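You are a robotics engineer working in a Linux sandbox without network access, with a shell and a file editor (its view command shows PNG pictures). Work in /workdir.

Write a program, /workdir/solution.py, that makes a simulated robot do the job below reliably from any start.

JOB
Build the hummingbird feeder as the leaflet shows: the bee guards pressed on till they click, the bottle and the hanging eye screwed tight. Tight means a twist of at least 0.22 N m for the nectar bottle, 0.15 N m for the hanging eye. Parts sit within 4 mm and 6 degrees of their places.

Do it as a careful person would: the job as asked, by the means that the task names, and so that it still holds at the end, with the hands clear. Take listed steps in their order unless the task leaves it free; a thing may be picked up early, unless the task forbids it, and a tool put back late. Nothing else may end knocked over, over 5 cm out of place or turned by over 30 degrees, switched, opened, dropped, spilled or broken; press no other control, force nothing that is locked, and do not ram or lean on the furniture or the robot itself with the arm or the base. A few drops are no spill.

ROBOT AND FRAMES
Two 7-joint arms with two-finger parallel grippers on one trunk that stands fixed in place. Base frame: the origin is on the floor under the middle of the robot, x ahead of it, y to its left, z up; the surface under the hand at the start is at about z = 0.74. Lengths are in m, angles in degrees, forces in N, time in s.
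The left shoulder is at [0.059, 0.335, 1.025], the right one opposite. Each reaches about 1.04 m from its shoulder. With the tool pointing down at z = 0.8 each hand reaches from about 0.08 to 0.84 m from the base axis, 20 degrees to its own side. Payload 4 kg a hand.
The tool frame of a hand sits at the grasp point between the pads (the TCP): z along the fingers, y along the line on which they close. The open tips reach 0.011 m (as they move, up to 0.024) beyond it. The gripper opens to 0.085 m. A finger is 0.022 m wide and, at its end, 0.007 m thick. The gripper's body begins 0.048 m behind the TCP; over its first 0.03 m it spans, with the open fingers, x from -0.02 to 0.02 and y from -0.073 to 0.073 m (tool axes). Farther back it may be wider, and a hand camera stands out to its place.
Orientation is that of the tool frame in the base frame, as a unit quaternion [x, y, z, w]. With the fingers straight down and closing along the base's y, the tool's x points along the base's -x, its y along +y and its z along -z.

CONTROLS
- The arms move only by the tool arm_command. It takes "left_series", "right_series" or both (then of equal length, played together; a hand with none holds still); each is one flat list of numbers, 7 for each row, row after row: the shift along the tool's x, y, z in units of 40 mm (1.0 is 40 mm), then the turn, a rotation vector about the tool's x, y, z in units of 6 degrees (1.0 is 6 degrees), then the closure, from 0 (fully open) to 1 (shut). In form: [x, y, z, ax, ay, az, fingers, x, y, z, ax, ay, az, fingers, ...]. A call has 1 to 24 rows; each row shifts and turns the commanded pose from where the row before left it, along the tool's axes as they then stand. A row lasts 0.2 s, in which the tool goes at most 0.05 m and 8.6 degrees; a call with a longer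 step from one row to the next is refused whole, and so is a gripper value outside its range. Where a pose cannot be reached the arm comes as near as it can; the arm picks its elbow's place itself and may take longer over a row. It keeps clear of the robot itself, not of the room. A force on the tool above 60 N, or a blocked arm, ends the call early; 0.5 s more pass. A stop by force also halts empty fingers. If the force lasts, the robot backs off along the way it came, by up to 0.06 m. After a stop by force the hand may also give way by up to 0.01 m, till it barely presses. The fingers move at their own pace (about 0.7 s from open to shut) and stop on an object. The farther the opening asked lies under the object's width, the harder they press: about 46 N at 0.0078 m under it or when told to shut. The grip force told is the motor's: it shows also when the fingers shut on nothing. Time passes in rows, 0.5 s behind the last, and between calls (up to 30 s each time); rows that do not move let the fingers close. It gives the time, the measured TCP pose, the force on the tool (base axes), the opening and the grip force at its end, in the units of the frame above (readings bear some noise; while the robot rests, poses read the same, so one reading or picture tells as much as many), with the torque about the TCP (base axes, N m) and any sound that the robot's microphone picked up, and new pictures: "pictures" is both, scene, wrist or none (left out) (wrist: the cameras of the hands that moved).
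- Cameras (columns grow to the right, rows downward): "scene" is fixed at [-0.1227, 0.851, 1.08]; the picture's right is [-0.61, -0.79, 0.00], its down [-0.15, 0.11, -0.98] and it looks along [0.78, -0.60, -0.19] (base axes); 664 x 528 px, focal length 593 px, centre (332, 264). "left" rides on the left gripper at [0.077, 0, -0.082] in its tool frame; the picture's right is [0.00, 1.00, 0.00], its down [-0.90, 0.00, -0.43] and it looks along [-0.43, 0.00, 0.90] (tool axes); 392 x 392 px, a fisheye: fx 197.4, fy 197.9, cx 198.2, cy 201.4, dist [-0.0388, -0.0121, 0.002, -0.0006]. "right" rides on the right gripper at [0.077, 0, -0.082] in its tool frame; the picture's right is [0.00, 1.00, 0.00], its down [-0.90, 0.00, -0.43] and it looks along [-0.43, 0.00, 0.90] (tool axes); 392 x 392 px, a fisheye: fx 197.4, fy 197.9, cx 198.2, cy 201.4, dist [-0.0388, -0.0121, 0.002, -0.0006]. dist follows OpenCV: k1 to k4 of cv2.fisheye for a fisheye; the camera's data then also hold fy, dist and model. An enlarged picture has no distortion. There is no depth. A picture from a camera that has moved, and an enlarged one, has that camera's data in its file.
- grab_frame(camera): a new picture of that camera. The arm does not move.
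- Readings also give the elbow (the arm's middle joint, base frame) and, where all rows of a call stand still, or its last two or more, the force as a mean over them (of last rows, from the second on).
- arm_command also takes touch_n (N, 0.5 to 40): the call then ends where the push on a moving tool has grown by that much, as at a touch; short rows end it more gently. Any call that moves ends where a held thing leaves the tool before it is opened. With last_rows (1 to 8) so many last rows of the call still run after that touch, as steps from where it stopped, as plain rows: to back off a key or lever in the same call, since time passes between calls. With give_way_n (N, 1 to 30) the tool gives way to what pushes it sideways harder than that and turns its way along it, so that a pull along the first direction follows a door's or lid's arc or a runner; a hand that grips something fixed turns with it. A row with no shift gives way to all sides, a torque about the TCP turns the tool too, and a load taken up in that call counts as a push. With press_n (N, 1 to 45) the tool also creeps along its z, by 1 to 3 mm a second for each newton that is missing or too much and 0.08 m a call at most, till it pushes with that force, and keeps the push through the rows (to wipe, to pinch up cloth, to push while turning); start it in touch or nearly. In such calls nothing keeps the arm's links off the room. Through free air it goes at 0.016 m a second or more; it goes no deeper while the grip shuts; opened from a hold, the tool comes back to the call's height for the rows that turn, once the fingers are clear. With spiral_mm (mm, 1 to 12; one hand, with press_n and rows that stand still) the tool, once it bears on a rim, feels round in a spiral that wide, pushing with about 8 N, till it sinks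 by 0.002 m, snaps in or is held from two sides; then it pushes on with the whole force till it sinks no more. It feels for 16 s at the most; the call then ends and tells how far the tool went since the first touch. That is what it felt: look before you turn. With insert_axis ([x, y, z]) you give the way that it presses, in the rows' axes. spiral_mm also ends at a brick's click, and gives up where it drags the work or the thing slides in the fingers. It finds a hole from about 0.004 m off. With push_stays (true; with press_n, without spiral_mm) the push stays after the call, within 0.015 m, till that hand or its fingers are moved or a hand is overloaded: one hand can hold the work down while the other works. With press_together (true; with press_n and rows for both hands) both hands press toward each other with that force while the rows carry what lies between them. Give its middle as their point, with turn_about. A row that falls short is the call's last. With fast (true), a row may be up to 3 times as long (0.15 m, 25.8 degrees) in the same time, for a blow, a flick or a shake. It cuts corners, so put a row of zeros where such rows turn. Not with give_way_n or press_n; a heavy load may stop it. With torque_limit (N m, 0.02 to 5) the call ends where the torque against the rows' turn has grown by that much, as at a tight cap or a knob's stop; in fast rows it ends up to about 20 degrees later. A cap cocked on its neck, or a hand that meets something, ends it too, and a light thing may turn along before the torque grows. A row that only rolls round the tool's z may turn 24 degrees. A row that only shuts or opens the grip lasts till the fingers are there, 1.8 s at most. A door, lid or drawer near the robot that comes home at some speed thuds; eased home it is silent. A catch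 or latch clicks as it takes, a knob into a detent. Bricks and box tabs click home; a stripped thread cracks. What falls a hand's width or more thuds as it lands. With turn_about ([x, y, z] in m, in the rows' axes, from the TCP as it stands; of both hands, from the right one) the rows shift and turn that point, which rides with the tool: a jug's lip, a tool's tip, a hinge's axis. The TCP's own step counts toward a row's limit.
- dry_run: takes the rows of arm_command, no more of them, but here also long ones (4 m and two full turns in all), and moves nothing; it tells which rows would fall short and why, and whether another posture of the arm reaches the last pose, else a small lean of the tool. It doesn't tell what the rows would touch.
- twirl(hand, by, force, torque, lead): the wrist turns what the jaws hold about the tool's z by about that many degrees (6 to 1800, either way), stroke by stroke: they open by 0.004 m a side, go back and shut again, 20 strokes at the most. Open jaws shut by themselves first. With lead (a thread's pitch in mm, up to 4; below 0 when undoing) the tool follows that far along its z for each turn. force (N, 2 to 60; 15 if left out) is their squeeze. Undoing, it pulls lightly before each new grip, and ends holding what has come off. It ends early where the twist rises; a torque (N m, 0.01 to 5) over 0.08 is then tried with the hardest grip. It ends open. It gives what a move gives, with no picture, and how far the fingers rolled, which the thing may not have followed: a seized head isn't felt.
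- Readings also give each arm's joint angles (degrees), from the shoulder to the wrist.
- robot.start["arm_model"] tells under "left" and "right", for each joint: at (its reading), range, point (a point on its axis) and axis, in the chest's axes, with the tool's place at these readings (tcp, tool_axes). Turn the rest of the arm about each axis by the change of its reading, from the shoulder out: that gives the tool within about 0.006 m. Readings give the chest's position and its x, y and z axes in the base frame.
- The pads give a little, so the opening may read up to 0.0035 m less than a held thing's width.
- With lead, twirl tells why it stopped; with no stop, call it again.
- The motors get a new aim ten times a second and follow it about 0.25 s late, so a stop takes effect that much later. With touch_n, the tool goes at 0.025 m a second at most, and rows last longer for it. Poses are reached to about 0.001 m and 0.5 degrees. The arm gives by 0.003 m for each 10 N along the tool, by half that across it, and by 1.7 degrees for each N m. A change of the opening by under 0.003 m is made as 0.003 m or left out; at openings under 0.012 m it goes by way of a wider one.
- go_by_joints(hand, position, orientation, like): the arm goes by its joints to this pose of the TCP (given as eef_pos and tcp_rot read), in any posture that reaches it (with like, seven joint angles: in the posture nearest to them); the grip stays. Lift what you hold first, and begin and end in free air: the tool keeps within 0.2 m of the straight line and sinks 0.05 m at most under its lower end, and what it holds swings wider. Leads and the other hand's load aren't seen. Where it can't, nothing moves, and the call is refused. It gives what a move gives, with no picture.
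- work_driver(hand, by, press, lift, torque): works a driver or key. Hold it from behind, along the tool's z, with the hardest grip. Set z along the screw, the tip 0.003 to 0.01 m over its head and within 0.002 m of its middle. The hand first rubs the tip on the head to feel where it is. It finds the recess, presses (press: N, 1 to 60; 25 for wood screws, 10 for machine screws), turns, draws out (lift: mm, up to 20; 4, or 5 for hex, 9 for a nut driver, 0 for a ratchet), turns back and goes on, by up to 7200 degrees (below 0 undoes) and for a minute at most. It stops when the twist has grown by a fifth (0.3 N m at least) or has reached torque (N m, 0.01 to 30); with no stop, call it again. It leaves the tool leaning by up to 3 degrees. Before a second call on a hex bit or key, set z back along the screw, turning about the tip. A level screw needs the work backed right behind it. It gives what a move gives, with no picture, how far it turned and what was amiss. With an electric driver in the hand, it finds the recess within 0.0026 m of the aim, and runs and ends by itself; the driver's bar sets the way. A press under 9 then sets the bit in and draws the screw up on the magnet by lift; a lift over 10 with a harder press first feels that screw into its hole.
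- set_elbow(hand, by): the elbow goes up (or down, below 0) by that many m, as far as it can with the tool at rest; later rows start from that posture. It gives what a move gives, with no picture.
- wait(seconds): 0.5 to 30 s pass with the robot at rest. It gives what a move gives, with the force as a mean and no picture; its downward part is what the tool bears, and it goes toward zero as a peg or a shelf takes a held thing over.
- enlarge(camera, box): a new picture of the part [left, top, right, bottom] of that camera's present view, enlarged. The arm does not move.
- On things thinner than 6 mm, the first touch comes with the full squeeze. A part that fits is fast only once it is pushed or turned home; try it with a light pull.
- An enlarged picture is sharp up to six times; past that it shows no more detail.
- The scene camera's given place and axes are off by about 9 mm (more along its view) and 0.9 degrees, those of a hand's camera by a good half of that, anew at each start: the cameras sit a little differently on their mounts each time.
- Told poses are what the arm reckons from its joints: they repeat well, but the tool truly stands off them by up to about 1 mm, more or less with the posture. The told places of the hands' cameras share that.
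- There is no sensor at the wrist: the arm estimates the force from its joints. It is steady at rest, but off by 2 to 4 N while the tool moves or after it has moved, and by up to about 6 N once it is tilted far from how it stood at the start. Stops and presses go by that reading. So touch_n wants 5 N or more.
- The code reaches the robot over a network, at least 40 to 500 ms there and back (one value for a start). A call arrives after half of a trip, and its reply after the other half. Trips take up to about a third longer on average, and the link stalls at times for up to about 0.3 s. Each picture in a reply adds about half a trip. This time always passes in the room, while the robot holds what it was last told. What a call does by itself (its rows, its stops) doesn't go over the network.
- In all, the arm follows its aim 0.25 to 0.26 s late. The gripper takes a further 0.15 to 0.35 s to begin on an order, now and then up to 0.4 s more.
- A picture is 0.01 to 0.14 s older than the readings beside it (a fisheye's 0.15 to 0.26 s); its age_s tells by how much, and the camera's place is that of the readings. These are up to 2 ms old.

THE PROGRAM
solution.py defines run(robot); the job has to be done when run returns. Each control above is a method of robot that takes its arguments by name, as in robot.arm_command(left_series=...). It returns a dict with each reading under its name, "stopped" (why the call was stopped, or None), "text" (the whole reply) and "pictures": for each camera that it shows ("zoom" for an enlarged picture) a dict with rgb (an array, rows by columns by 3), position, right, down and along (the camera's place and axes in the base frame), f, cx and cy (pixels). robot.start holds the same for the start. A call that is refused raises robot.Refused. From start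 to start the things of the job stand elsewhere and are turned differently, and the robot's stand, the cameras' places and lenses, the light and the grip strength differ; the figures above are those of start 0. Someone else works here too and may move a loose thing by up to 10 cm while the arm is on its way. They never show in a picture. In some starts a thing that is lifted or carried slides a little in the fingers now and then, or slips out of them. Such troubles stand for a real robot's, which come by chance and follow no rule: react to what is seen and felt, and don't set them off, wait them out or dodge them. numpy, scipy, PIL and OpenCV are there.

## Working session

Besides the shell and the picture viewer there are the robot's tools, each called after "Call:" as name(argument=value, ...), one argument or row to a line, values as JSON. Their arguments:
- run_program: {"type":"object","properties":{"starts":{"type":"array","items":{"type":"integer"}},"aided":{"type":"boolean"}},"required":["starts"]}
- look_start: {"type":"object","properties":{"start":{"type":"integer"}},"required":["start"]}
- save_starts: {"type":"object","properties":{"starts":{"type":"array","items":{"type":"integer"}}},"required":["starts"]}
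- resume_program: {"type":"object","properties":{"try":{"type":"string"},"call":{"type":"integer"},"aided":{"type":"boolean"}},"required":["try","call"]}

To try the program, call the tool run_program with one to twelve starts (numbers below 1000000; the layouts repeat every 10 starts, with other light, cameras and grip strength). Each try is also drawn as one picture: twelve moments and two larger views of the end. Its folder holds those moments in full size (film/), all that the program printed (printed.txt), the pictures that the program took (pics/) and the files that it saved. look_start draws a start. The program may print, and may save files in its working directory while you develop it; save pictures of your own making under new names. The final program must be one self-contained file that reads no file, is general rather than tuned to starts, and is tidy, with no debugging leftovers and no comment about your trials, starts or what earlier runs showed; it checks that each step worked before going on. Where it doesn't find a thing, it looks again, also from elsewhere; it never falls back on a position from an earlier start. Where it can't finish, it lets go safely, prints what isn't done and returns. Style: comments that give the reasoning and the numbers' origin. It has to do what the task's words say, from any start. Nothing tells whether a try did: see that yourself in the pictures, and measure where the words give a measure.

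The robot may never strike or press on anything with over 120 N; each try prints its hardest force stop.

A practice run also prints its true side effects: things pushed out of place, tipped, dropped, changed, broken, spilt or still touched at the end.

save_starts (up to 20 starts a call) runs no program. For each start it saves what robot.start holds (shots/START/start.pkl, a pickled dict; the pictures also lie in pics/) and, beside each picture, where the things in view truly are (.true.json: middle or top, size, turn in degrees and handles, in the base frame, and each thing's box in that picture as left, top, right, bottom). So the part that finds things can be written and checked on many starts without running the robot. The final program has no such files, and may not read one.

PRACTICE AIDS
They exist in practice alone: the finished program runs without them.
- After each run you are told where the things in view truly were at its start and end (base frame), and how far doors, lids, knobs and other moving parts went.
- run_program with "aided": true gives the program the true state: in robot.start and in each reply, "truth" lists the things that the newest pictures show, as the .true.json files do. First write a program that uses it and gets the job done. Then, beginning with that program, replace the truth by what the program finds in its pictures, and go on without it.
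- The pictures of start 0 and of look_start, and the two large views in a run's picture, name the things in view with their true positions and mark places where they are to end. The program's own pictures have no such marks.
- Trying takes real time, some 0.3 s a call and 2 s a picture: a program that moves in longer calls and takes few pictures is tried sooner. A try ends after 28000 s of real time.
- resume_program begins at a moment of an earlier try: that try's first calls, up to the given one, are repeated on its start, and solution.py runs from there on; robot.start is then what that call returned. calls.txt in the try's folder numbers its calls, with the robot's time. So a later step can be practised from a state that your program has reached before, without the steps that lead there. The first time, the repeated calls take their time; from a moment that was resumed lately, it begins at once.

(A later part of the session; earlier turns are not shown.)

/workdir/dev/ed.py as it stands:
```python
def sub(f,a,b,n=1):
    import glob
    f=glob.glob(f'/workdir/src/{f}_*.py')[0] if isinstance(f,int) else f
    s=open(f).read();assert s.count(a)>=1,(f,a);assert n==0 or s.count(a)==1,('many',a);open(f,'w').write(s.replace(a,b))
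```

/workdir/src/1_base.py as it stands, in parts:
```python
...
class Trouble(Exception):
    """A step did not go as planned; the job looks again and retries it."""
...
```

```bash
cd /workdir; cat src/7_job.py | sed -n 420,820p
```

```text
            parts = self.find(kind)
            grasp = self.take(parts, self.plan.next_move)
            if grasp is None and not checked:   # they may lie otherwise than it seemed from afar
                checked = True
                for part in parts:
                    self.confirm(self.overlook(part.middle), part)
            elif grasp is None:
                self.dislodge(parts)
            elif grasp.seat is None:
                self.set_down(grasp)
            else:
                return grasp
        raise Trouble('it cannot be brought to the feeder')

    def dislodge(self, parts):
        """Gets one of the parts, none of which can be taken the proper way, to lie differently or more freely."""
        if any(self.pluck(part) for part in parts):
            return
        for part in parts:
            if self.room.off_feeder(part.points) < 0.03:
                self.set_aside(part.middle)
                raise Trouble('the feeder was in the way')
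        if not self.relocate(self.plan.blockers(parts), self.plan.clearance):
            raise Trouble('a part that is in the way cannot be moved')

    def rescue(self):
        """Gets missing parts that have fallen on the feeder, into its ring or on other parts back on the bare table."""
        for kind, place in product(KINDS, (self.base.middle, self.mishap)):
            point = self.stray(kind, place) if kind is not RING_KIND and self.room.misses(kind) else None
            if point is None:
                continue
            # Moving the feeder helps where its rim is in the way. Every third time, the fingers are not tried first.
            at_rim = apart(point, self.base.pose.p) > DECK_RADIUS - 0.005 and self.room.off_feeder(point) < 0.08
            plucked = (self.plan.doubt % 3 or not at_rim) and self.pluck(Part(kind, Pose(point - kind.shape.middle)))
            if at_rim and not plucked:
                self.set_aside(point)
            if (at_rim or plucked) and self.room.misses(kind):
                raise Trouble(f'the {kind.name} that fell is still missing')

    def set_aside(self, point):
        """Lifts the feeder off what lies at that point, in its ring or against it."""
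        arm = self.left
        self.hold_feeder(arm, BOTTLE_KIND if self.room.mounted(BOTTLE_KIND) else BASE_KIND)
        shift = self.plan.refuge(arm.goal, point)
        if self.plan.home is None:
            self.plan.home = self.base.pose.p
        arm.glide(arm.goal + UP * LIFT, arm.goal + UP * LIFT + shift, step=0.008)
        self.room.move_base(self.base.pose + shift)
        arm.feel(arm.goal + -UP * (LIFT + 0.004), 0.007, 0.003)
        self.let_go(arm)
        self.overlook(point)

    def make_room(self):
        """Clears the table where the feeder stands and where it is to stand, as far out as its ring."""
        for _ in range(8):
            parts = self.plan.intruders()
            if not parts:
                return
            if not self.relocate(parts, self.plan.relocation):
                self.dislodge(parts)

    def draw_near(self, limit):
        """Slides the feeder to within that distance of the left shoulder, where the upright hand reaches over it."""
        arm = self.left
        if apart(self.base.pose.p, arm.shoulder) < limit and self.plan.home is None:
            return
        self.make_room()
        self.travel(arm, self.plan.vantage(arm, self.base.middle, 0.22))
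        self.track(arm)
        self.hold_feeder(arm, BOTTLE_KIND if self.room.mounted(BOTTLE_KIND) else BASE_KIND)
        shift = self.plan.berth(limit - 0.008) - self.base.pose.p
        arm.glide(arm.goal + shift, step=0.008)
        self.room.move_base(self.base.pose + shift)
        self.plan.home = None
        self.let_go(arm)
        self.track(arm)

    def hold_feeder(self, arm, kind):
        grasp = self.plan.anchor(arm, kind)
        if grasp is None:
            raise Trouble(f'the {arm.name} hand cannot get hold of the feeder')
        self.close(grasp, withdrawn(grasp.tool, kind))

    def line_up(self, grasp):
        """Holds the part just short of its seat, measures both from that one place and gives the seat's pose."""
        arm, kind = grasp.arm, grasp.part.kind
        fitting = kind.fitting
        for _ in range(3):
            goal = self.base.pose @ grasp.seat
            tool = goal @ arm.hold.inverse() + UP * (fitting.clear - fitting.seat) * MM
            start = tool + -level(tool.yaw) * fitting.short * MM
            self.travel(arm, start)
            self.track(arm)
            if (self.base.pose @ grasp.seat).near(goal, 0.008, 8):
                break
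            if kind is RING_KIND and self.plan.intruders():
                raise Trouble('the feeder has been moved up to other parts')
            self.plan.onto_feeder(grasp, self.plan.crowding(grasp.part))
        else:
            raise Trouble('the feeder does not stay in its place')
        if not arm.goal.near(start, 0.01, 10):
            self.go(arm, start)
        held, guess = arm.pose @ arm.hold, Pose(self.base.pose(grasp.seat.p * FLAT), self.base.pose.R)
        shape = kind.face(held)
        view = arm.look(held(shape.middle), shape.radius + 0.008)
        # The wide ring may droop in the fingers; the other parts keep the height and lean at which they were taken.
        spread = [0.005, 0.005, 0.003, 3, 3, 3] if kind is RING_KIND else None
        found = fit(view, shape, held, 0.003 if kind is EYE_KIND else 0.006, spread=spread)
        # In the shade of the fingers, the eye and the bottle's cap show only about half of their outline.
        if found.support < (0.25 if kind in THREADS else 0.35) or not arm.holds(grasp.grip):
            raise Trouble('it has slid in the fingers')
        arm.hold = arm.pose.inverse() @ found.pose
        view = arm.look(guess(fitting.spigot.middle), 0.06 if kind is RING_KIND else 0.025)
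        view.hide(kind.shape, found.pose)
        spigot = fit(view, fitting.spigot, guess, 0.005 if fitting.spigot in (NECK, STUD) else 0.0035)
        pose = spigot.pose if spigot.support > 0.35 else guess
        if fitting.spigot is NECK:
            self.room.shift_in_ring(pose)
        return pose @ Pose(grasp.seat.p * UP, grasp.seat.R)

    def insert(self, arm, goal, fitting):
        """Lowers the part onto that seat, and tells whether it went on."""
        def at(height):
            return goal.p * FLAT + UP * (TABLE + height * MM)

        arm.glide(*(Pose(at(height), goal.R) @ arm.hold.inverse() for height in (fitting.clear, fitting.top + 5)),
                  step=0.02)
        # A joint that reverses sticks briefly and throws the hand off by up to 1 mm, so it is set right on the way.
        for height in (fitting.top + 3, fitting.top + 1.5):
            arm.glide(arm.goal + (at(height) - arm.pose(arm.hold.p)))
        end = arm.goal + -UP * (arm.pose(arm.hold.p) - at(fitting.entered - 10))[2]
        return arm.feel(end, 0.01, fitting.pace * MM)

    def put_on(self, kind):
        """Fetches a part and sets it on its seat. The left hand still holds it."""
        grasp = self.fetch(kind)
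        arm, part = grasp.arm, grasp.part
        for nudge in self.NUDGES:
            goal = self.line_up(grasp) + aim(arm.goal.yaw) @ [*nudge, 0] * MM
            self.link.sounds = ''
            if self.insert(arm, goal, kind.fitting):
                part.seat, part.pose = grasp.seat, self.base.pose @ grasp.seat
                return part
            arm.glide(arm.goal + UP * 0.01)
        raise Trouble('it does not go on')

    def check(self, part, final=True):
        """Looks whether the part sits in its place. If it finally does not, it is loose again, unless screwed on."""
        arm, shape = self.left, part.kind.face(part.pose)
        self.track(arm)
        view = arm.look(part.pose(shape.middle), shape.radius + 0.012)
        found = fit(view, shape, part.pose, 0.005, shape.turns)
        seen = found.support > 0.3
        part.done = seen and found.pose.near(part.pose, 0.004, 180 if part.wound else 4)
        if final and not part.done:
            if not part.wound:
                part.pose, part.seat, part.sharpness = found.pose if seen else part.pose, None, 0
            raise Trouble('it does not sit right')

    def press(self, arm, limit):
        """Pushes down, giving way sideways, until something clicks or the push reaches the limit in N."""
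        for depth in [0.01] + [0.004] * 12:
            force = arm.read('wrist_force')
            if 'snap' in self.link.sounds or force[2] > limit:
                break
            arm.push(force * FLAT * 0.3 * MM * (force[2] > 10) - UP * depth)
        arm.relax()
        return 'snap' in self.link.sounds

    def touch_down(self, point, opening, turn=0):
        """Brings the left fingertips, that far apart, down on what lies at the point; tells the height they stop at."""
        arm, side = self.left, self.left.heading(point) + turn
        tools = [pads_at(point + UP * 0.003, side, tilt, 0.003, opening) for tilt in (0, 10, 20, 30)]
        tool = next((tool for tool in tools if arm.strain(tool, tool + UP * 0.04) < 0.8), tools[-1])
        arm.asked = opening
        self.travel(arm, tool + UP * 0.025)
        arm.grip(opening)
        arm.glide(tool + UP * 0.021)
        arm.feel(tool + -UP * 0.004, 0.007)
        return arm.pose.p[2] - tool.p[2]

    def fit_ring(self):
        ring = self.room.one(RING_KIND)
        if ring is None or ring.seat is None:
            self.make_room()
            ring = self.put_on(RING_KIND)
            self.let_go(self.left)
        # From now on the ring shows where the feeder is, so its place on the base is measured with care.
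        self.travel(self.left, self.plan.vantage(self.left, self.base.middle, 0.22))
        self.track(self.left)
        view = self.look_past(self.left, ring, 0.008)
        rim = fit(view, RING, ring.pose, 0.004)
        posts = fit(view, self.room.marks(POSTS), self.base.pose, 0.004, range(-36, 36, 3))
        if min(rim.support, posts.support) < 0.35:
            raise Trouble('the ring and the posts are not seen clearly')
        ring.pose = rim.pose
        self.room.shift_in_ring(posts.pose)
        # 6 degrees are allowed, but the loose ring lags by up to 2 more when the feeder turns along with a screw.
        if abs(nearest(ring.seat.yaw, 0, 72)) > 2.5:
            ring.seat = None
            raise Trouble('its spokes are not in line with the posts')
        ring.done = True

    def fit_gasket(self):
        if not self.room.mounted(GASKET_KIND):
            self.draw_near(0.65)
            self.put_on(GASKET_KIND)
            self.let_go(self.left)
        # It was let go at the top of the neck and may have jammed there. Fingers astride the 26 mm neck push it home.
        arm, gasket = self.left, self.room.one(GASKET_KIND)
        self.track(arm)
        for turn in (0, 60, -60):
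            neck = fit(arm.look(self.base.pose(NECK.middle), 0.025), NECK, self.base.pose, 0.005)
            if neck.support > 0.35:
                self.room.shift_in_ring(neck.pose)
            if self.touch_down(gasket.pose(UP * 0.006), 0.0305, turn) > 0.003:
                self.press(arm, 12)
            arm.grip(0.044)   # or they might pull it up again
            arm.glide(arm.goal + UP * 0.05)
            self.check(gasket, turn < 0)
            if gasket.done:
                return

    def fit_flower(self):
        flower = next((part for part in self.room.mounted(FLOWER_KIND) if not part.done), None)
        if flower is None:
            flower = self.put_on(FLOWER_KIND)
            self.let_go(self.left)
        self.check(flower)

    def fit_guard(self):
        arm = self.left
        guard = next((part for part in self.room.mounted(GUARD_KIND) if not part.done), None)
        if guard is None:
            guard = self.put_on(GUARD_KIND)
            guard.done = self.press(arm, 44)   # more would slide it through the fingers
            self.let_go(arm)
        if not guard.done:
            self.travel(arm, self.plan.vantage(arm, guard.middle, 0.18))
            self.check(guard)
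            guard.done, self.link.sounds = False, ''
            self.touch_down(guard.pose(UP * 0.016), 0)
            guard.done = self.press(arm, 50)   # the arm stops itself at 60 N
            arm.glide(arm.goal + UP * 0.03)
        if not guard.done:
            raise Trouble('it does not click')

    def fit_bottle(self):
        self.screw_on(BOTTLE_KIND)

    def fit_moat(self):
        if self.room.mounted(EYE_KIND):
            return self.centre_moat()
        if not self.room.mounted(MOAT_KIND):
            self.put_on(MOAT_KIND)
            self.let_go(self.left)
        self.check(self.room.one(MOAT_KIND))

    def fit_eye(self):
        eye = self.screw_on(EYE_KIND)
        # 4 mm are allowed, and the measure is good to about 1 mm.
        if apart(*self.axes()) > min(3 + 0.3 * self.plan.doubt, 4) * MM:
            self.room.one(MOAT_KIND).done = eye.done = False
            self.retake(eye)
            self.hold_feeder(self.right, BOTTLE_KIND)
            self.wind(eye, -min(120, self.left.wrist + 160), 6)
            raise Trouble('the moat has wandered off its axis')

    def axes(self):
        """Where the axes of the eye and of the moat under it are, measured in one picture."""
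        arm, eye, moat = self.left, self.room.one(EYE_KIND), self.room.one(MOAT_KIND)
        view = arm.look(moat.pose(UP * 0.02), 0.045)
        pose = fit(view, CROWN, eye.pose, 0.005, CROWN.turns).pose
        view.hide(EYE, pose)
        found = fit(view, MOAT, Pose(pose.p * FLAT + moat.pose.p * UP), 0.007)
        if found.support < 0.3:
            raise Trouble('the moat is not seen clearly')
        return pose.p, found.pose.p

    def centre_moat(self):
        """Pushes the moat back under the slackened eye, by shutting the fingers round it on the eye's axis."""
        arm, moat, grip = self.left, self.room.one(MOAT_KIND), MOAT_KIND.upright
        self.travel(arm, self.plan.vantage(arm, moat.middle, 0.16))
        self.track(arm)
        axis, middle = self.axes()
        side = nearest(azimuth(middle - axis) + 90, arm.heading(axis), 180)
        tool = pads_at(axis * FLAT + moat.pose(UP * grip.at * MM) * UP, side, 0, grip.depth * MM, grip.width * MM)
        self.close(Grasp(arm, moat, grip, tool, 0), tool + UP * HOVER)
        self.let_go(arm)
        arm.glide(tool + UP * HOVER)   # past the top of the eye
        moat.done = True   # it is measured again once the eye is tight

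    def screw_on(self, kind):
        """Screws a part on and makes it tight."""
        if self.room.mounted(kind):
            self.retake(self.room.one(kind))
        else:
            self.draw_near(0.666)
            self.reckon(self.put_on(kind), 0)
        part = self.left.load
        self.run_down(part)
        self.hold_feeder(self.right, THREADS[kind].anchor)
        self.tighten(part)
        self.let_go(self.left)
        self.let_go(self.right)
        self.check(part)
        return part

    def retake(self, part):
        self.draw_near(0.645)   # the hand has to get higher over it than when it brought it
        if not self.take([part], self.plan.in_place):
            raise Trouble('it cannot be taken hold of again')

    def reckon(self, part, by):
        """Notes that the part has been turned on by that angle, and how high it now stands."""
        thread = THREADS[part.kind]
        part.wound += by
        part.seat = Pose(UP * (part.kind.fitting.seat * MM + thread.pitch * max(0, thread.angle - part.wound) / 360),
                         part.seat.R)

    def wind(self, part, by, rate=23):
        """Turns the part on by that angle, following its thread."""
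        self.left.roll(by, THREADS[part.kind].pitch * by / 360, rate)
        self.reckon(part, by)

    def regrip(self, part):
        """Takes a new hold half a turn back, as high as the part now stands, and bears on it with a few N."""
        arm, foot = self.left, TABLE + part.seat.p[2]
        held = arm.pose @ arm.hold
        arm.grip(part.kind.fitting.release * MM)
        arm.roll(-180, arm.goal(arm.grasp.hold.p)[2] - foot)
        arm.grip(0)
        if not arm.holds(arm.grasp.grip):
            raise Trouble('the fingers missed it')
        arm.hold = arm.pose.inverse() @ Pose(held.p * FLAT + UP * foot, held.R)
        arm.push(-UP * 0.003)

    def run_down(self, part):
        """Screws the part on with one hand until it seats, which shows by the light feeder turning along."""
        arm, thread = self.left, THREADS[part.kind]
        arm.push(-UP * 0.003)
        while part.wound < thread.angle - 61:
            if arm.wrist > 70:
                self.regrip(part)
            self.wind(part, min(thread.angle - 60 - part.wound, 100 - arm.wrist))
        # The rest goes slowly: a jerk would turn the loose ring and flowers on the base.
        self.locate(arm)
        for _ in range(18):
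            if arm.wrist > 80:
                self.regrip(part)
            before = self.base.pose.yaw
            self.wind(part, 30, 6)
            if self.locate(arm) and nearest(self.base.pose.yaw - before, 0, 72) < -8:
                if arm.wrist > 50:
                    self.regrip(part)
                    self.locate(arm)
                return
        raise Trouble('its thread does not take')

    def tighten(self, part):
        """Turns on in small steps, against the right hand, until both arms feel the twist."""
        arm, holder, step = self.left, self.right, THREADS[part.kind].step
        lever = apart(holder.grasp.part.pose.p, self.base.pose.p)

        def borne():
            return -holder.read('torque')[2] - np.cross(holder.pose.p - arm.pose.p, holder.read('wrist_force'))[2]

        def tight():
            backed = part.wound - seated >= PAST_SEAT and np.mean(holding[-4:]) > 0.7 * TWIST
            # The eye's flat loop prises the fingers apart from some 0.7 N m on.
            return np.mean(turning[-4:]) > TWIST + (0 if backed else 0.25) or arm.opening > opening + 1.5 * MM

        zero, rest, seated, opening = borne(), arm.read('wrist_force'), part.wound, arm.opening
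        turning, holding = [0] * 4, [0] * 4   # single readings scatter by 0.1 N m, so four are averaged
        while not tight():
            if part.wound > seated + 150:
                raise Trouble('it does not get tight')
            if arm.wrist > 140:
                self.regrip(part)
            self.wind(part, step)
            turning.append(arm.read('torque')[2])
            # Held by one guard, the feeder also pushes the turning hand aside, with the twist over that lever.
            holding.append(max(borne() - zero, lever * apart(arm.read('wrist_force'), rest)))
        # The arms are wound up like springs, and would throw the feeder about if they let go now. They turn back
        # only until the twist is nearly gone, as a thread comes undone with a third of what tightened it.
        for _ in range(3):
            self.wind(part, -step)
            if arm.read('torque')[2] < max(0.15, np.mean(turning[-4:]) - TWIST):
                break


def run(robot):
    job = Job(robot)
    undone = job.build()
    for arm in (job.right, job.left):
        with suppress(*FAILURES):
            job.park(arm)
    print('Not done: ' + ', '.join(kind.name for kind in undone) if undone else 'The feeder is built.')
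```

```bash
cd /workdir; cat src/4_room.py
```

```text
# ------------------------------------------------------ parts on the table

@dataclass(frozen=True)
class Grip:
    """One way to hold a part, in mm."""
    at: float           # height on the part's axis at which the pads bear
    depth: float        # how far under that point their lowest corner goes
    width: float        # the opening on the part
    wide: float         # the opening that goes round it
    tight: float        # the opening asked to hold it; None if that has to be felt
    aside: float = 0    # a ring is taken by its wall, this far from its axis
    first: float = 0    # the camera stands at this angle to the part's x ...
    step: float = 15    # ... plus a multiple of this
    tilts: tuple = (28, 36, 20, 10, 0)   # best first: at 28 the camera looks straight down on the part's place
    banks: tuple = (0,)   # the hand may lean this far sideways round a lying part, to reach farther
    give: float = 4     # the opening may read this much under the width, as the pads or the part give
    gauged: bool = False   # the depth has to be exact, so it is measured from a touch of the table


@dataclass(frozen=True)
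class Fitting:
    """How a part goes on the feeder, in mm; the heights are those of its foot over the table."""
    spigot: Shape       # what it goes over
    top: float          # the top of that
    entered: float      # under this height it has gone over it, and does not stand on its rim
    seat: float
    clear: float        # it is measured at this height ...
    short: float        # ... and this far short of its place, so that the camera sees both
    release: float      # the opening that lets go of it without touching its neighbours
    pace: float = 4     # it is lowered by this much a row; a narrow hole wants time to centre it


@dataclass(eq=False)
class Kind:
    name: str
    shape: Shape
    colour: str         # the patch of colour by which it is found
    count: int
    leans: tuple        # the leans at which it comes to rest, the likeliest first
    fitting: Fitting = None
    upright: Grip = None
    lying: tuple = ()     # best first
    inverted: Grip = None   # for a part that lies on its head
    anchor: Grip = None   # holds the whole feeder by it, from the side
    carry: Grip = None    # takes the place of the upright grip for a move across the table
    fill: float = 0.7     # at least this share of its outline shows its colour
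    sag: float = 0        # its lowest point may sink by this much if it slides in the fingers

    def face(self, pose):
        """What can be seen of it clearly from above at that pose."""
        if self.shape is EYE and abs((pose.p[2] - TABLE) / MM - self.fitting.seat) < 5:
            return CROWN
        return CAP if self.shape is BOTTLE and pose.lean < 20 else self.shape


# Hollow plastic and rubber are squeezed by 2 to 3 mm, solid parts as hard as the hand can.
BASE_KIND = Kind('feeder base', BASE, 'red', 1, (0,), anchor=Grip(46, 5, 26, 34, 20, tilts=(20, 10, 28, 36)))
RING_KIND = Kind('perch ring', RING, 'green', 1, (0,), Fitting(POSTS, 30, 12, 8, 62, 0, 20),
                 Grip(8, 5, 7.6, 22, 0, 97.8, 18, 36, (0, 10, 20, 28)), fill=0.25, sag=0.045)
# Taken by its wall the gasket stays round. The fingers have to get under the middle of that wall, or they
# ride up on it, and yet leave 2 mm of it free to go over the neck when the inner one lands there.
GASKET_KIND = Kind('gasket', GASKET, 'black', 1, (0,), Fitting(NECK, 50, 56, 30, 64, 30, 23),
                   Grip(6, 4, 10.5, 20, 4.5, 13.9, tilts=(0,), gauged=True),
                   carry=Grip(6, 4, 39.8, 50, 17, tilts=(0,), give=23))
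FLOWER_KIND = Kind('flower', FLOWER, 'white', 5, (0, 180, 60), Fitting(POST, 54, 34, 30, 63, 22, 38),
                   Grip(12, 8, 31, 45, 28, 0, 18, 36), (Grip(12, 8, 31, 45, 28),), Grip(4.5, 4.5, 19.2, 33, 16))
GUARD_KIND = Kind('bee guard', GUARD, 'yellow', 5, (0, 90, 180, 155), Fitting(POST, 54, 48.5, 44.5, 63, 22, 25, 2.5),
                  Grip(9, 6.3, 15.2, 30, 0), (Grip(9, 6.5, 15.2, 30, 0),), Grip(6, 6, 15.2, 30, 0),
                  anchor=Grip(6.2, 4.2, 15.2, 28, 0, tilts=(70, 60)))
BOTTLE_KIND = Kind('nectar bottle', BOTTLE, 'clear', 1, (90, 0), Fitting(NECK, 50, 46, 36, 70, 50, 72),
                   Grip(100, 10, 58, 78, 0, tilts=(0,)),
                   (Grip(80, 17, 58, 80, 0), Grip(80, 9, 58, 74, 0, banks=(0, 20, -20))),
                   anchor=Grip(48, 4.4, 58, 78, 0, tilts=(80, 70, 60)), sag=0.016)
MOAT_KIND = Kind('ant moat', MOAT, 'red', 1, (0, 180, 85), Fitting(STUD, 181, 155, 151, 190, 40, 70),
                 Grip(15, 10, 53, 70, 50), (Grip(13, 10, 53, 70, 50),), Grip(10, 8, 52, 70, 49))
EYE_KIND = Kind('hanging eye', EYE, 'yellow', 1, (105, 0), Fitting(STUD, 181, 177, 171, 190, 20, 42, 2.5),
                Grip(28, 10, 5.2, 24, 0, 0, 90, 180, (0,)),
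                (Grip(28, 5.4, 29.9, 48, 26), Grip(4.6, 2, 21.2, 29, 0, banks=(22, -22))))
KINDS = [BOTTLE_KIND, BASE_KIND, RING_KIND, MOAT_KIND, EYE_KIND, GUARD_KIND, FLOWER_KIND, GASKET_KIND]


@dataclass(eq=False)
class Part:
    kind: Kind
    pose: Pose
    sharpness: float = 0   # pixels per metre in the picture that gave its pose
    seat: Pose = None      # its pose on the base, once it is there
    wound: float = 0       # how far it has been screwed on
    done: bool = False     # checked, and clicked or tight if it has to be

    @property
    def middle(self):
        return self.pose(self.kind.shape.middle)

    @property
    def points(self):
        return self.pose(self.kind.shape.corners)

    @property
    def floor(self):
        return self.points[:, 2].min()

    @property
    def upright(self):
        """Whether it is taken as a standing part. The ring is, however it hangs."""
        return self.pose.lean < 20 or self.kind is RING_KIND

    def mask(self, view, margin=0.0):
        """Where it shows in that view, with a margin round it."""
        grow = 1 + int(margin * view.scale(self.middle)) if margin else 0
        return view.paint(self.kind.shape.pieces, self.pose, grow) > 0

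    def whole(self, view):
        return view.sees(view.project(self.points)).all()


def hollow(view, pose):
    """Whether a guard at that pose shows the hole in its foot, which is half as bright as its closed top."""
    middle, rim = (np.median(pick(view.smooth[..., 1], view.project(pose(lathe([(r, 14.5)]))))) for r in (2, 5.5))
    return middle < 0.7 * rim


def identify(view, kind, pixel, floor, reach, best=Fit(None)):
    """Fits that kind of part round that pixel, in whichever of its resting poses suits best."""
    shape = kind.shape
    for lean in kind.leans:
        if best.support > 0.75:
            break
        guess = shape.resting(view.meet(pixel, shape.resting(UP, floor, lean)(shape.middle)[2]), floor, lean)
        found = fit(view, kind.face(guess), guess, reach, range(0, 360, 15) if lean % 180 else shape.turns)
        if shape is GUARD and lean == 0 and hollow(view, found.pose):
            continue
        # An unlikelier pose has to be clearly better, the more so the fewer pixels there are to tell by.
        if found.support > best.support + 0.04 + 3 / (shape.radius * view.scale(guess.p)):
            best = found
    return shape is RING and hanging(view, view.meet(pixel, TABLE), best) or best


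def hanging(view, place, flat):
    """The fit of a ring that hangs askew, if that is clearly better than the given fit of a level one."""
    if flat.support < 0.75:   # with more of its outline in place than this, it lies level
        found = fit_askew(view, place)
        if found.support > max(flat.support + 0.1, 0.45) and found.pose.lean > 4:
            return found
    return None


class Room:
    """The table as the cameras saw it: its top, the leaflet and the parts."""
    CELL, CORNER, CELLS = 0.0025, np.array([0.25, -0.7]), np.array([380, 660])

    def __init__(self):
        self.forget()

    def forget(self):
        self.parts = []
        self.wood = np.zeros(self.CELLS // 4, bool)
        self.paper = np.zeros(self.CELLS // 4, bool)
        self.top = np.zeros(self.CELLS, np.uint8)
        self.fixed = np.full(self.CELLS, TABLE, np.float32)

    def loose(self, kind=None):
        return [part for part in self.parts if part.seat is None and kind in (None, part.kind)]

    def mounted(self, *kinds):
        return [part for part in self.parts if part.seat is not None and part.kind in kinds]

    def wants(self, kind):
        return sum(part.done for part in self.mounted(kind)) < kind.count

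    def misses(self, kind):
        return sum(part.kind is kind for part in self.parts) < kind.count

    def off_feeder(self, points):
        """How far the nearest of the points lies outside the feeder as it now is."""
        if not self.mounted(BASE_KIND):
            return np.inf
        rim = RING_RADIUS if self.mounted(RING_KIND) else BASE_RADIUS
        return np.linalg.norm((points - self.one(BASE_KIND).pose.p) * FLAT, axis=-1).min() - rim

    def one(self, kind):
        """The best-seen part of that kind, if there is any."""
        found = [part for part in self.parts if part.kind is kind]
        return max(found, key=lambda part: (part.seat is not None, part.sharpness), default=None)

    def cells(self, points):
        index = np.clip(((points[..., :2] - self.CORNER) / self.CELL).astype(int), 0, self.CELLS - 1)
        return index[..., 0], index[..., 1]

    def grid(self, every):
        """The middles of squares that many cells wide, on the table."""
        xs, ys = (self.CORNER[k] + self.CELL * every * (np.arange(self.CELLS[k] // every) + 0.5) for k in (0, 1))
        return np.stack(np.meshgrid(xs, ys, [TABLE], indexing='ij'), axis=-1)[:, :, 0]

    def chart(self, view):
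        """Adds a view from high up to the map of the table top and the leaflet."""
        pixels = view.project(self.grid(4))
        seen = view.sees(pixels)
        self.wood |= seen & (pick(view.tint('wood'), pixels) > 0.5)
        self.paper |= seen & (pick(view.tint('white'), pixels) > 0.85) & (pick(view.smooth[..., 1], pixels) > 100)
        solid = cv2.morphologyEx(self.wood.astype(np.uint8), cv2.MORPH_OPEN, np.ones((5, 5), np.uint8))
        top = np.zeros_like(solid)
        if solid.any():
            cv2.fillConvexPoly(top, cv2.convexHull(cv2.findNonZero(solid)), 1)
        # The leaflet is the one white thing wider than 19 cm that has table in front of it, as the floor has not.
        # It is 0.26 m high and leans back at 60 to 65 degrees.
        paper = cv2.morphologyEx(np.uint8(self.paper & ~self.wood), cv2.MORPH_CLOSE, np.ones((3, 3), np.uint8))
        paper &= top & (np.cumsum(top, axis=0) > 15)
        paper = np.maximum.accumulate(cv2.morphologyEx(paper, cv2.MORPH_OPEN, np.ones((3, 19), np.uint8)), axis=0)
        height = np.minimum(2.2 * 4 * self.CELL * np.cumsum(paper, axis=0), 0.28)
        self.fixed = (TABLE + np.kron(height, np.ones((4, 4)))).astype(np.float32)
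        self.top = np.kron(top, np.ones((4, 4), np.uint8))

    def relief(self, margin, parts):
        """Height of the leaflet and of these parts over each cell, spread sideways by the margin."""
        heights = self.fixed.copy()
        solids = [part.pose(solid) for part in parts for solid in part.kind.shape.pieces]
        for solid in sorted(solids, key=lambda corners: corners[:, 2].max()):
            hull = cv2.convexHull(((solid[:, 1::-1] - self.CORNER[::-1]) / self.CELL * 8 - 4).astype(np.int32))
            cv2.fillConvexPoly(heights, hull, float(solid[:, 2].max()) + 2 * MM, shift=3)
        width = 2 * int(round(margin / self.CELL)) + 1
        return cv2.dilate(heights, cv2.getStructuringElement(cv2.MORPH_ELLIPSE, (width, width)))

    def headroom(self, relief, points):
        """How far the points stay above the relief."""
        return float((points[:, 2] - relief[self.cells(points)]).min())

    def others(self, *parts):
        return [part for part in self.parts if part not in parts]

    def move_base(self, pose):
        self.one(BASE_KIND).pose = pose
        for part in self.parts:
            if part.seat is not None:
                part.pose = pose @ part.seat

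    def shift_in_ring(self, pose):
        """Notes the base's own pose within its ring, which has 2 mm of play each way and is free to turn."""
        ring = self.one(RING_KIND)
        ring.seat = pose.inverse() @ ring.pose
        self.move_base(pose)

    def marks(self, bare):
        """What shows the base's own place and turn: that shape, or the guards once they hide most of its posts."""
        return GUARDS if len(self.mounted(GUARD_KIND)) > 2 else bare

    def notice(self, view):
        """Brings the list of loose parts up to date from that view."""
        wood = view.tint('wood') > 0.5
        bare = wood & (view.tint('black') < 0)
        for part in self.loose():
            if view.scale(part.middle) > 600 and part.whole(view) and bare[part.mask(view, 0.006)].mean() > 0.96:
                self.parts.remove(part)   # it is no longer where it was
        for colour in dict.fromkeys(kind.colour for kind in KINDS):
            for patch in view.patches(colour):
                if self.explains(view, patch, colour):
                    continue
                self.add(view, self.recognise(view, patch, colour, wood))
                # Parts that touch show as one patch, so what the known ones leave of it is tried by itself.
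                rest = patch.copy()
                for part in self.around(view, patch, colour):
                    rest &= ~part.mask(view, 0.001)
                for piece in split(rest) if rest.sum() < 0.9 * patch.sum() else ():
                    self.add(view, self.recognise(view, piece, colour, wood))

    def around(self, view, patch, colour):
        """The known parts near the patch that can show its colour. Gloss looks clear; the bottle has all colours."""
        pixel = centre_of(patch)
        return [part for part in self.parts
                if (colour in part.kind.shape.solids or colour == 'clear' or part.kind is BOTTLE_KIND)
                and apart(view.project(part.middle), pixel) < 2 * part.kind.shape.radius * view.scale(part.middle)]

    def explains(self, view, patch, colour):
        """Whether a known part covers the patch, and another look at it would tell nothing new."""
        for part in self.around(view, patch, colour):
            sharper = part.kind.colour == colour and view.scale(part.middle) > 1.4 * part.sharpness and part.whole(view)
            # Seen aslant, a standing bottle could be mistaken for a lying one.
            settled = part.seat is not None or (part.kind is BOTTLE_KIND and part.upright)
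            if (settled or not sharper) and part.mask(view, 0.003)[patch].mean() > 0.85:
                return True
        return False

    def recognise(self, view, patch, colour, wood):
        """The part that shows as that patch, if any."""
        hull = cv2.convexHull(cv2.findNonZero(patch.astype(np.uint8)))
        filled = cv2.fillConvexPoly(np.zeros(patch.shape, np.uint8), hull, 1)
        pixel = centre_of(filled)
        place = view.meet(pixel, TABLE + 0.01)
        scale = view.scale(place)
        # Wood round the patch tells a part from its picture on the leaflet and from things on the floor.
        border = (cv2.dilate(filled, np.ones((11, 11), np.uint8)) > filled) & (view.hidden == 0)
        if not border.any() or wood[border].mean() < 0.25 or self.fixed[self.cells(place)] > 0.8:
            return None
        best, best_score = None, 0.33
        for kind in KINDS:
            # Under 14 pixels across, a guard cannot be told from the eye's nut.
            if kind.colour != colour or 2 * kind.shape.radius * scale < 14 or scale < 280:
                continue
            nominal = view.paint(kind.shape.pieces, kind.shape.resting(place, TABLE, kind.leans[0])).sum()
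            if not 0.4 < filled.sum() / max(nominal, 1) < 2.6:
                continue
            found = identify(view, kind, pixel, TABLE, 0.3 * kind.shape.radius + 0.002)
            if found.pose and view.sees(view.project(found.pose(kind.shape.corners))).mean() > 0.7:
                covered = view.paint(kind.shape.pieces, found.pose, 1)[patch].mean()
                shown = (view.tint(colour) > 0.35) & (view.hidden == 0)
                coloured = shown[view.paint(kind.shape.solids[colour], found.pose) > 0].mean()
                if kind.face(found.pose) is CAP:   # from above, only the stud tells it from a glossy moat
                    stud = view.paint(BOTTLE.solids['yellow'], found.pose, 2) > 0
                    coloured *= (view.tint('yellow')[stud] > 0.5).any()
                score = found.support * covered ** 2 * min(1, coloured / kind.fill) ** 2
                if score > best_score:
                    best, best_score = Part(kind, found.pose, scale), score
        return best

    def add(self, view, new):
        """Enters a sighting, as the part that was known at that place if there is one."""
        if new is None or len(self.mounted(new.kind)) == new.kind.count:
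            return
        if new.kind not in (RING_KIND, BOTTLE_KIND) and self.off_feeder(new.points) < 0.003:
            return   # it may lie at any angle there, so it is looked for as a stray
        for part in self.parts:
            if part.kind is new.kind and apart(part.middle, new.middle) < max(0.012, 0.6 * new.kind.shape.radius):
                better = new.sharpness > 0.7 * part.sharpness or apart(part.middle, new.middle) > 0.008
                if better and part.seat is None:
                    part.pose, part.sharpness = new.pose, new.sharpness
                return
        # A piece of a part can pass for a smaller one, as the eye's nut does for a guard.
        for part in self.loose():
            small, large = sorted((part, new), key=lambda one: one.kind.shape.radius)
            if part.kind.colour == new.kind.colour and pick(large.mask(view), view.project(small.middle)):
                if small is new:
                    return
                self.parts.remove(part)
        self.parts.append(new)

    def stray(self, view, kind):
        """The pixel at which that kind's colour shows over the table, where no known part explains it."""
        shape, middle = kind.shape, view.meet(view.size / 2, TABLE + 0.01)
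        scale = view.scale(middle)
        mask = np.any([np.zeros(view.hidden.shape, bool), *view.patches(kind.colour)], axis=0)
        for part in self.parts:
            if kind.colour in part.kind.shape.solids:
                mask &= ~part.mask(view, 0.0005)
        # Slivers under 2 mm are rims of known parts, and the ring's 7 mm bars may cut a patch in two.
        for operation, size in ((cv2.MORPH_OPEN, 0.002), (cv2.MORPH_CLOSE, 0.008)):
            mask = cv2.morphologyEx(np.uint8(mask), operation, np.ones((int(size * scale) | 1,) * 2, np.uint8))
        least = 0.2 * view.paint(shape.pieces, shape.resting(middle, TABLE, kind.leans[0])).sum()
        for patch in sorted(split(mask), key=np.sum, reverse=True):
            pixel, radius = cv2.minEnclosingCircle(cv2.findNonZero(np.uint8(patch)))
            # The floor beyond the table's edge can look white or black, but it runs out of the picture.
            if not least < patch.sum() == patch[2:-2, 2:-2].sum() or radius > 2.5 * shape.radius * scale:
                continue
            cell = self.cells(view.meet(np.array(pixel), TABLE + 0.01))
            if self.top[cell] and self.fixed[cell] < TABLE + MM:
                return np.array(pixel)
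        return None
```

```bash
cd /workdir; cat dev/mk.sh dev/mq.sh dev/build.sh; grep -n "def fit_askew" -A28 src/3_vision.py; grep -n "^def fit(" -A50 src/3_vision.py
```

```text
#!/bin/bash
# mk.sh trouble starts...
cd /workdir; export OMP_NUM_THREADS=1 OPENBLAS_NUM_THREADS=1; t=$1; shift
printf '%s\n' "$@" | xargs -P 2 -I{} sh -c "timeout 280 python3 dev/mock.py $t {} > /tmp/mock_{}.txt 2>&1"
for n in "$@"; do cat /tmp/mock_$n.txt | grep -v -E "mounted (flower|perch|gasket|ant)|engaged|left takes (flower|bee|gasket|perch|ant|feeder)|right takes bee guard.*0.792|hand in (gasket|feeder base)$|takes (nectar|hanging).*tilt 0 " | uniq | cut -c1-200; done
#!/bin/bash
# mq.sh starts... : only failures and collisions
for n in "$@"; do f=/tmp/mock_$n.txt; [ -f $f ] || continue; ok=$(grep -c '^The feeder is built' $f); t=$(grep -v "MOCK\|^===\|^The feeder\|^LAYOUT" $f | wc -l); ev=$(grep -c "SLIP\|MOVED\|DRIFT" $f)
c=$(grep "COLLISION\|OUT OF REACH\|touch " $f | grep -v "gauge\|left table.*fit_gasket\|touch hand in feeder base\|touch hand in gasket\|touch rim" | head -3 | cut -c1-190)
if [ $ok = 0 ] || ! tail -1 $f | grep -q "mounted 16 clicks 5"; then echo; echo "FAIL $n $(tail -1 $f | cut -c1-90)"; grep -v "MOCK\|^===\|^The feeder\|^LAYOUT" $f | uniq -c | tail -4 | cut -c1-140; else echo -n "$n:$t/$ev "; fi; [ -n "$c" ] && { echo; echo "$c"; }; done; echo
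#!/bin/bash
cd /workdir; cat src/[1-7]_*.py > solution.py; [ "$1" != final ] && cat dev/suffix.py $2 >> solution.py; python3 -m py_compile solution.py && wc -l solution.py
302:def fit_askew(view, place):
303-    """Fits the perch ring near that place at any lean. Its rim runs round the largest green patch there."""
304-    patches = [patch for patch in view.patches('green') if apart(view.meet(centre_of(patch), TABLE), place) < 0.12]
305-    if not patches:
306-        return Fit(None)
307-    pixels = cv2.convexHull(cv2.findNonZero(np.uint8(max(patches, key=np.sum))))[:, 0]
308-    rim = np.array([view.meet(pixel, TABLE + 0.02) for pixel in pixels])
309-    rays, spread, fits = rim - view.eye, np.array([0.03, 0.03, 0.03, 30, 30, 0]), []
310-    for side in range(0, 360, 90):   # a circle looks the same at two leans, so it starts from several
311-        start, values = Pose((rim.min(axis=0) + rim.max(axis=0)) / 2, spin(level(side) * 20)), np.zeros(6)
312-
313-        def miss(values):
314-            pose = start.nudged(values)
315-            hits = view.eye + rays * ((pose.p - view.eye) @ pose.axis / (rays @ pose.axis))[:, None]
316-            return (np.linalg.norm(hits - pose.p, axis=1) - RING_RADIUS) / MM
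317-
318-        for tolerance in (100, 30, 10, 3, 1, 1):
319-            values = settle(miss, np.ones(len(rays)), spread, values, tolerance)
320-        guess = start.nudged(values) @ Pose(-UP * 0.0093)   # the rim lies that high over its foot
321-        if guess.lean < 60 and 0 < guess.p[2] - TABLE + 0.005 < 0.12:
322-            fits.append(fit(view, RING, guess, 0.004, RING.turns, [0.005, 0.005, 0.005, 4, 4, 10]))
323-    return max(fits, key=lambda found: found.support, default=Fit(None))
324-
325-
326-def calibrate(sightings, pose, mount):
327-    """The camera's mount error and the part's pose that explain the edges in all views of one upright part."""
328-    # The mounts are off by some 5 mm and half a degree; the part stands on the table.
329-    spread = np.array([0.006] * 3 + [0.7] * 3 + [0.02, 0.02, 0, 0, 0, 10, 0.7])
330-
262:def fit(view, shape, guess, reach, turns=(0,), spread=None):
263-    """Fits the shape to the picture, up to reach from the guess and trying these turns.
264-
265-    spread tells how freely it may shift and turn (base axes). By default it keeps its height and lean.
266-    """
267-    if spread is None:
268-        spread = [0.02, 0.02, 0, 0, 0, 15 if shape.period or guess.lean > 20 else 0]
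269-    spread = np.append(spread, 0.7)   # last: pixels by which blur fattens the whole outline
270-    scale = view.scale(guess(shape.middle))
271-    tried = []
272-    for turn in turns:
273-        pose = guess.turned((guess.axis if shape is RING else UP) * turn, guess(shape.middle))
274-        contours = outline(view, shape, pose, 6.0)
275-        if contours:
276-            shift, score = slide(view, contours, reach * scale)
277-            if len(turns) > 1:   # the true turn may lie between two that are tried, so its far ends get some leeway
278-                size = np.ptp(np.vstack([c.pixels for c in contours]), axis=0).max()
279-                gap = max(np.radians(turns[1] - turns[0]) / 4 * size, 1.5)
280-                score += np.concatenate([drop(view, c, c.pixels[:, None] + shift, gap) for c in contours]).mean()
281-            tried.append((shift, score, pose, contours))
282-    if not tried:
283-        return Fit(guess)
284-    shift, _, start, contours = max(tried, key=lambda entry: entry[1])
285-    edges = gather(view, contours, [(c.normals @ shift, np.ones(len(c.pixels))) for c in contours])
286-    values = np.zeros(7)
287-    # A part that may turn can be off by some degrees yet, which moves its far ends most.
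288-    first = 2.5 + (0.07 * np.ptp(edges.pixels, axis=0).max() / 2 if spread[3:6].any() else 0)
289-    for search in (None, first, (first + 2) / 2, 2.0):
290-        if search:
291-            contours = outline(view, shape, start.nudged(values))
292-            if not contours:
293-                return Fit(guess)
294-            edges = gather(view, contours, [find_edges(view, c, search) for c in contours])
295-        values = settle(lambda v: edges.miss(start.nudged(v)) - v[6], edges.weight, spread, values,
296-                        search / 2 if search else 100)
297-    pose = start.nudged(values)
298-    close = np.abs(edges.miss(pose) - values[6]) < max(1.2, 0.35 * MM * scale)
299-    return Fit(pose, float(np.mean(close * edges.weight)), len(close), edges)
300-
301-
302-def fit_askew(view, place):
303-    """Fits the perch ring near that place at any lean. Its rim runs round the largest green patch there."""
304-    patches = [patch for patch in view.patches('green') if apart(view.meet(centre_of(patch), TABLE), place) < 0.12]
305-    if not patches:
306-        return Fit(None)
307-    pixels = cv2.convexHull(cv2.findNonZero(np.uint8(max(patches, key=np.sum))))[:, 0]
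308-    rim = np.array([view.meet(pixel, TABLE + 0.02) for pixel in pixels])
309-    rays, spread, fits = rim - view.eye, np.array([0.03, 0.03, 0.03, 30, 30, 0]), []
310-    for side in range(0, 360, 90):   # a circle looks the same at two leans, so it starts from several
311-        start, values = Pose((rim.min(axis=0) + rim.max(axis=0)) / 2, spin(level(side) * 20)), np.zeros(6)
312-
```

```bash
cd /workdir; grep -v "^ *call" /tmp/mock_1306.txt | cut -c1-200 | head -70
```

```text
LAYOUT bas(0.62,0.14) rin(0.72,0.55) gas(0.60,0.34) bot(0.74,0.27) moa(0.79,-0.01) eye(0.75,0.05) flo(0.83,0.20) flo(0.49,0.28) flo(0.91,-0.27) flo(0.58,-0.42) flo(0.84,-0.09) gua(0.55,-0.34) gua(0.82
=== start 1306
   [75] MOCK left takes nectar bottle w=57.9 shift=0.3 [0.736 0.266 0.769] tilt 45 j7 -117
   [84] MOCK left puts nectar bottle [0.715 0.305 0.813] fall 0.0 lean 0
   [90] MOCK MOVED perch ring [-0.01   0.085  0.   ]
perch ring: the perch ring is not where it was seen
   [105] MOCK left takes perch ring w=6.9 shift=0.2 [0.705 0.632 0.746] tilt 0 j7 62
   [120] MOCK mounted perch ring off 0.32 z 8.0 yaw 0.1
   [125] MOCK MOVED feeder base [-0.048  0.006  0.   ]
perch ring: the perch ring has come out of its seat
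perch ring: the perch ring is not where it was seen
   [240] MOCK MOVED flower [ 0.076 -0.002  0.   ]
   [245] MOCK touch hand in perch ring
   [246] MOCK touch hand in perch ring
perch ring: the fingers met something on their way to the perch ring
   [276] MOCK touch hand in perch ring
   [277] MOCK touch hand in perch ring
perch ring: the fingers met something on their way to the perch ring
   [311] MOCK touch hand in perch ring
   [312] MOCK touch hand in perch ring
perch ring: the fingers met something on their way to the perch ring
   [407] MOCK touch hand in perch ring
   [408] MOCK touch hand in perch ring
perch ring: the fingers met something on their way to the perch ring
   [435] MOCK touch hand in perch ring
   [436] MOCK touch hand in perch ring
perch ring: the fingers met something on their way to the perch ring
   [459] MOCK touch hand in perch ring
   [460] MOCK touch hand in perch ring
perch ring: the fingers met something on their way to the perch ring
   [489] MOCK touch hand in perch ring
   [490] MOCK touch hand in perch ring
perch ring: the fingers met something on their way to the perch ring
   [578] MOCK touch hand in perch ring
   [579] MOCK touch hand in perch ring
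perch ring: the fingers met something on their way to the perch ring
perch ring: the perch ring looks different each time
perch ring: the perch ring looks different each time
   [662] MOCK touch hand in perch ring
   [663] MOCK touch hand in perch ring
perch ring: the fingers met something on their way to the perch ring
   [750] MOCK touch hand in perch ring
   [751] MOCK touch hand in perch ring
perch ring: the fingers met something on their way to the perch ring
   [772] MOCK MOVED feeder base [ 0.057 -0.01   0.   ]
perch ring: the perch ring is not where it was seen
Not done: perch ring, gasket, flower, bee guard, nectar bottle, ant moat, hanging eye
=== 1306: clock 788 cpu 44 calls 667 pics 259 real 61; mounted 2 clicks 0 tight []
```

```bash
cd /workdir/dev; cat > /tmp/e1.py <<'EOF'
from ed import sub
sub(7, """        if askew:
            guide.pose, guide.seat, guide.done = askew.pose, None, False
            raise Trouble('the perch ring has come out of its seat')
        if found.support < 0.45 or found.seen < 40:
""", """        if askew and reach > 0.1:   # in a narrower search, a ring that was merely moved can pass for that
            guide.pose, guide.seat, guide.done = askew.pose, None, False
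            raise Trouble('the perch ring has come out of its seat')
        if askew or found.support < 0.45 or found.seen < 40:
""")
EOF
PYTHONPATH=. python3 /tmp/e1.py; cd ..; dev/build.sh; dev/mk.sh 1 1306 1309 1310 >/dev/null; dev/mq.sh 1306 1309 1310; grep -v "^ *call" /tmp/mock_1310.txt | cut -c1-160 | head -60
```

```text
2448 solution.py
1306:8/11 1309:8/9 
FAIL 1310 === 1310: clock 844 cpu 32 calls 718 pics 251 real 42; mounted 5 clicks 0 tight []
      1 flower: the held thing left the tool
     15 flower: the feeder is not where it was
      1 Not done: flower, bee guard, nectar bottle, ant moat, hanging eye

   [273] MOCK COLLISION left load in feeder base 1.9 [0.621 0.21  0.832] ['rescue', 'pluck', 'set_down', 'travel', 'go', 'glide']
   [722] MOCK touch load in perch ring
   [723] MOCK touch load in perch ring

LAYOUT bas(0.63,0.28) rin(0.62,0.61) gas(0.49,0.39) bot(0.79,-0.31) moa(0.59,-0.28) eye(0.54,-0.02) flo(0.72,0.11) flo(0.64,-0.17) flo(0.65,0.11) flo(0.71,-0.29
=== start 1310
   [75] MOCK left takes perch ring w=6.9 shift=0.4 [0.624 0.61  0.746] tilt 0 j7 -28
   [88] MOCK mounted perch ring off 0.23 z 8.0 yaw -0.1
   [94] MOCK MOVED feeder base [0.028 0.05  0.   ]
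   [105] MOCK COLLISION left table 4.0 [0.493 0.4   0.76 ] ['fit_gasket', 'put_on', 'fetch', 'take', 'pick_up', 'close', 'gauge', 'push']
   [108] MOCK COLLISION left table 1.8 [0.493 0.4   0.763] ['fit_gasket', 'put_on', 'fetch', 'take', 'pick_up', 'close', 'gauge', 'glide']
   [109] MOCK left takes gasket w=11.4 shift=0.1 [0.493 0.386 0.743] tilt 0 j7 9
   [110] MOCK COLLISION left table 2.0 [0.493 0.4   0.763] ['fit_gasket', 'put_on', 'fetch', 'take', 'pick_up', 'close', 'grip']
   [119] MOCK touch hand in feeder base
   [120] MOCK mounted gasket off 0.03 z 52.0 yaw 34.7
   [131] MOCK touch hand in gasket
   [144] MOCK left takes flower w=31.2 shift=0.6 [0.718 0.106 0.747] tilt 28 j7 -87
   [157] MOCK mounted flower off 0.13 z 30.0 yaw 0.1
   [168] MOCK left takes flower w=31.2 shift=0.6 [0.65  0.113 0.747] tilt 28 j7 7
   [181] MOCK mounted flower off 0.04 z 30.0 yaw -0.2
   [193] MOCK left takes flower w=30.9 shift=0.4 [ 0.614 -0.094  0.747] tilt 28 j7 11
   [207] MOCK mounted flower off 0.11 z 30.0 yaw 0.2
   [221] MOCK left takes flower w=30.9 shift=0.5 [ 0.642 -0.167  0.747] tilt 28 j7 44
   [225] MOCK SLIP
   [225] MOCK left puts flower [0.63  0.228 0.816] fall 69.4 lean 0
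flower: the held thing left the tool
   [270] MOCK left takes perch ring w=11.7 shift=0.5 [0.661 0.329 0.754] tilt 15 j7 -105
   [273] MOCK COLLISION left load in feeder base 1.9 [0.621 0.21  0.832] ['rescue', 'pluck', 'set_down', 'travel', 'go', 'glide']
   [281] MOCK left puts perch ring [0.645 0.062 0.746] fall -0.1 lean 0
flower: the feeder is not where it was
flower: the feeder is not where it was
flower: the feeder is not where it was
   [400] MOCK right takes flower w=30.9 shift=0.5 [ 0.714 -0.287  0.747] tilt 28 j7 -78
   [407] MOCK right puts flower [ 0.595 -0.116  0.747] fall 0.0 lean 0
   [425] MOCK left takes flower w=31.2 shift=0.6 [ 0.595 -0.115  0.747] tilt 28 j7 -12
flower: the feeder is not where it was
   [442] MOCK left puts flower [0.595 0.516 0.747] fall 0.0 lean 0
flower: the feeder is not where it was
flower: the feeder is not where it was
flower: the feeder is not where it was
   [571] MOCK left takes flower w=30.6 shift=0.6 [0.595 0.516 0.747] tilt 10 j7 -1
flower: the feeder is not where it was
   [581] MOCK SLIDE
   [586] MOCK left puts flower [0.594 0.517 0.747] fall -0.0 lean 0
flower: the feeder is not where it was
flower: the feeder is not where it was
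flower: the feeder is not where it was
   [707] MOCK left takes flower w=30.9 shift=0.4 [0.594 0.517 0.747] tilt 28 j7 113
flower: the feeder is not where it was
   [722] MOCK touch load in perch ring
   [723] MOCK touch load in perch ring
   [725] MOCK left puts flower [0.595 0.155 0.758] fall 11.3 lean 0
flower: the feeder is not where it was
flower: the feeder is not where it was
flower: the feeder is not where it was
Not done: flower, bee guard, nectar bottle, ant moat, hanging eye
=== 1310: clock 844 cpu 32 calls 718 pics 251 real 42; mounted 5 clicks 0 tight []
```

```bash
cd /workdir; dev/build.sh final; awk 'length>120' solution.py | wc -l; mkdir -p bak/src_035; cp src/* bak/src_035/; cp solution.py bak/solution_035.py; python3 -m pyflakes solution.py 2>&1 | head; grep -n "open(\|print(\|truth\|start [0-9]\|trial" solution.py
```

```text
2344 solution.py
0
python3.13: No module named pyflakes
1923:                print(f'{undone[0].name}: {trouble}')
2344:    print('Not done: ' + ', '.join(kind.name for kind in undone) if undone else 'The feeder is built.')
```

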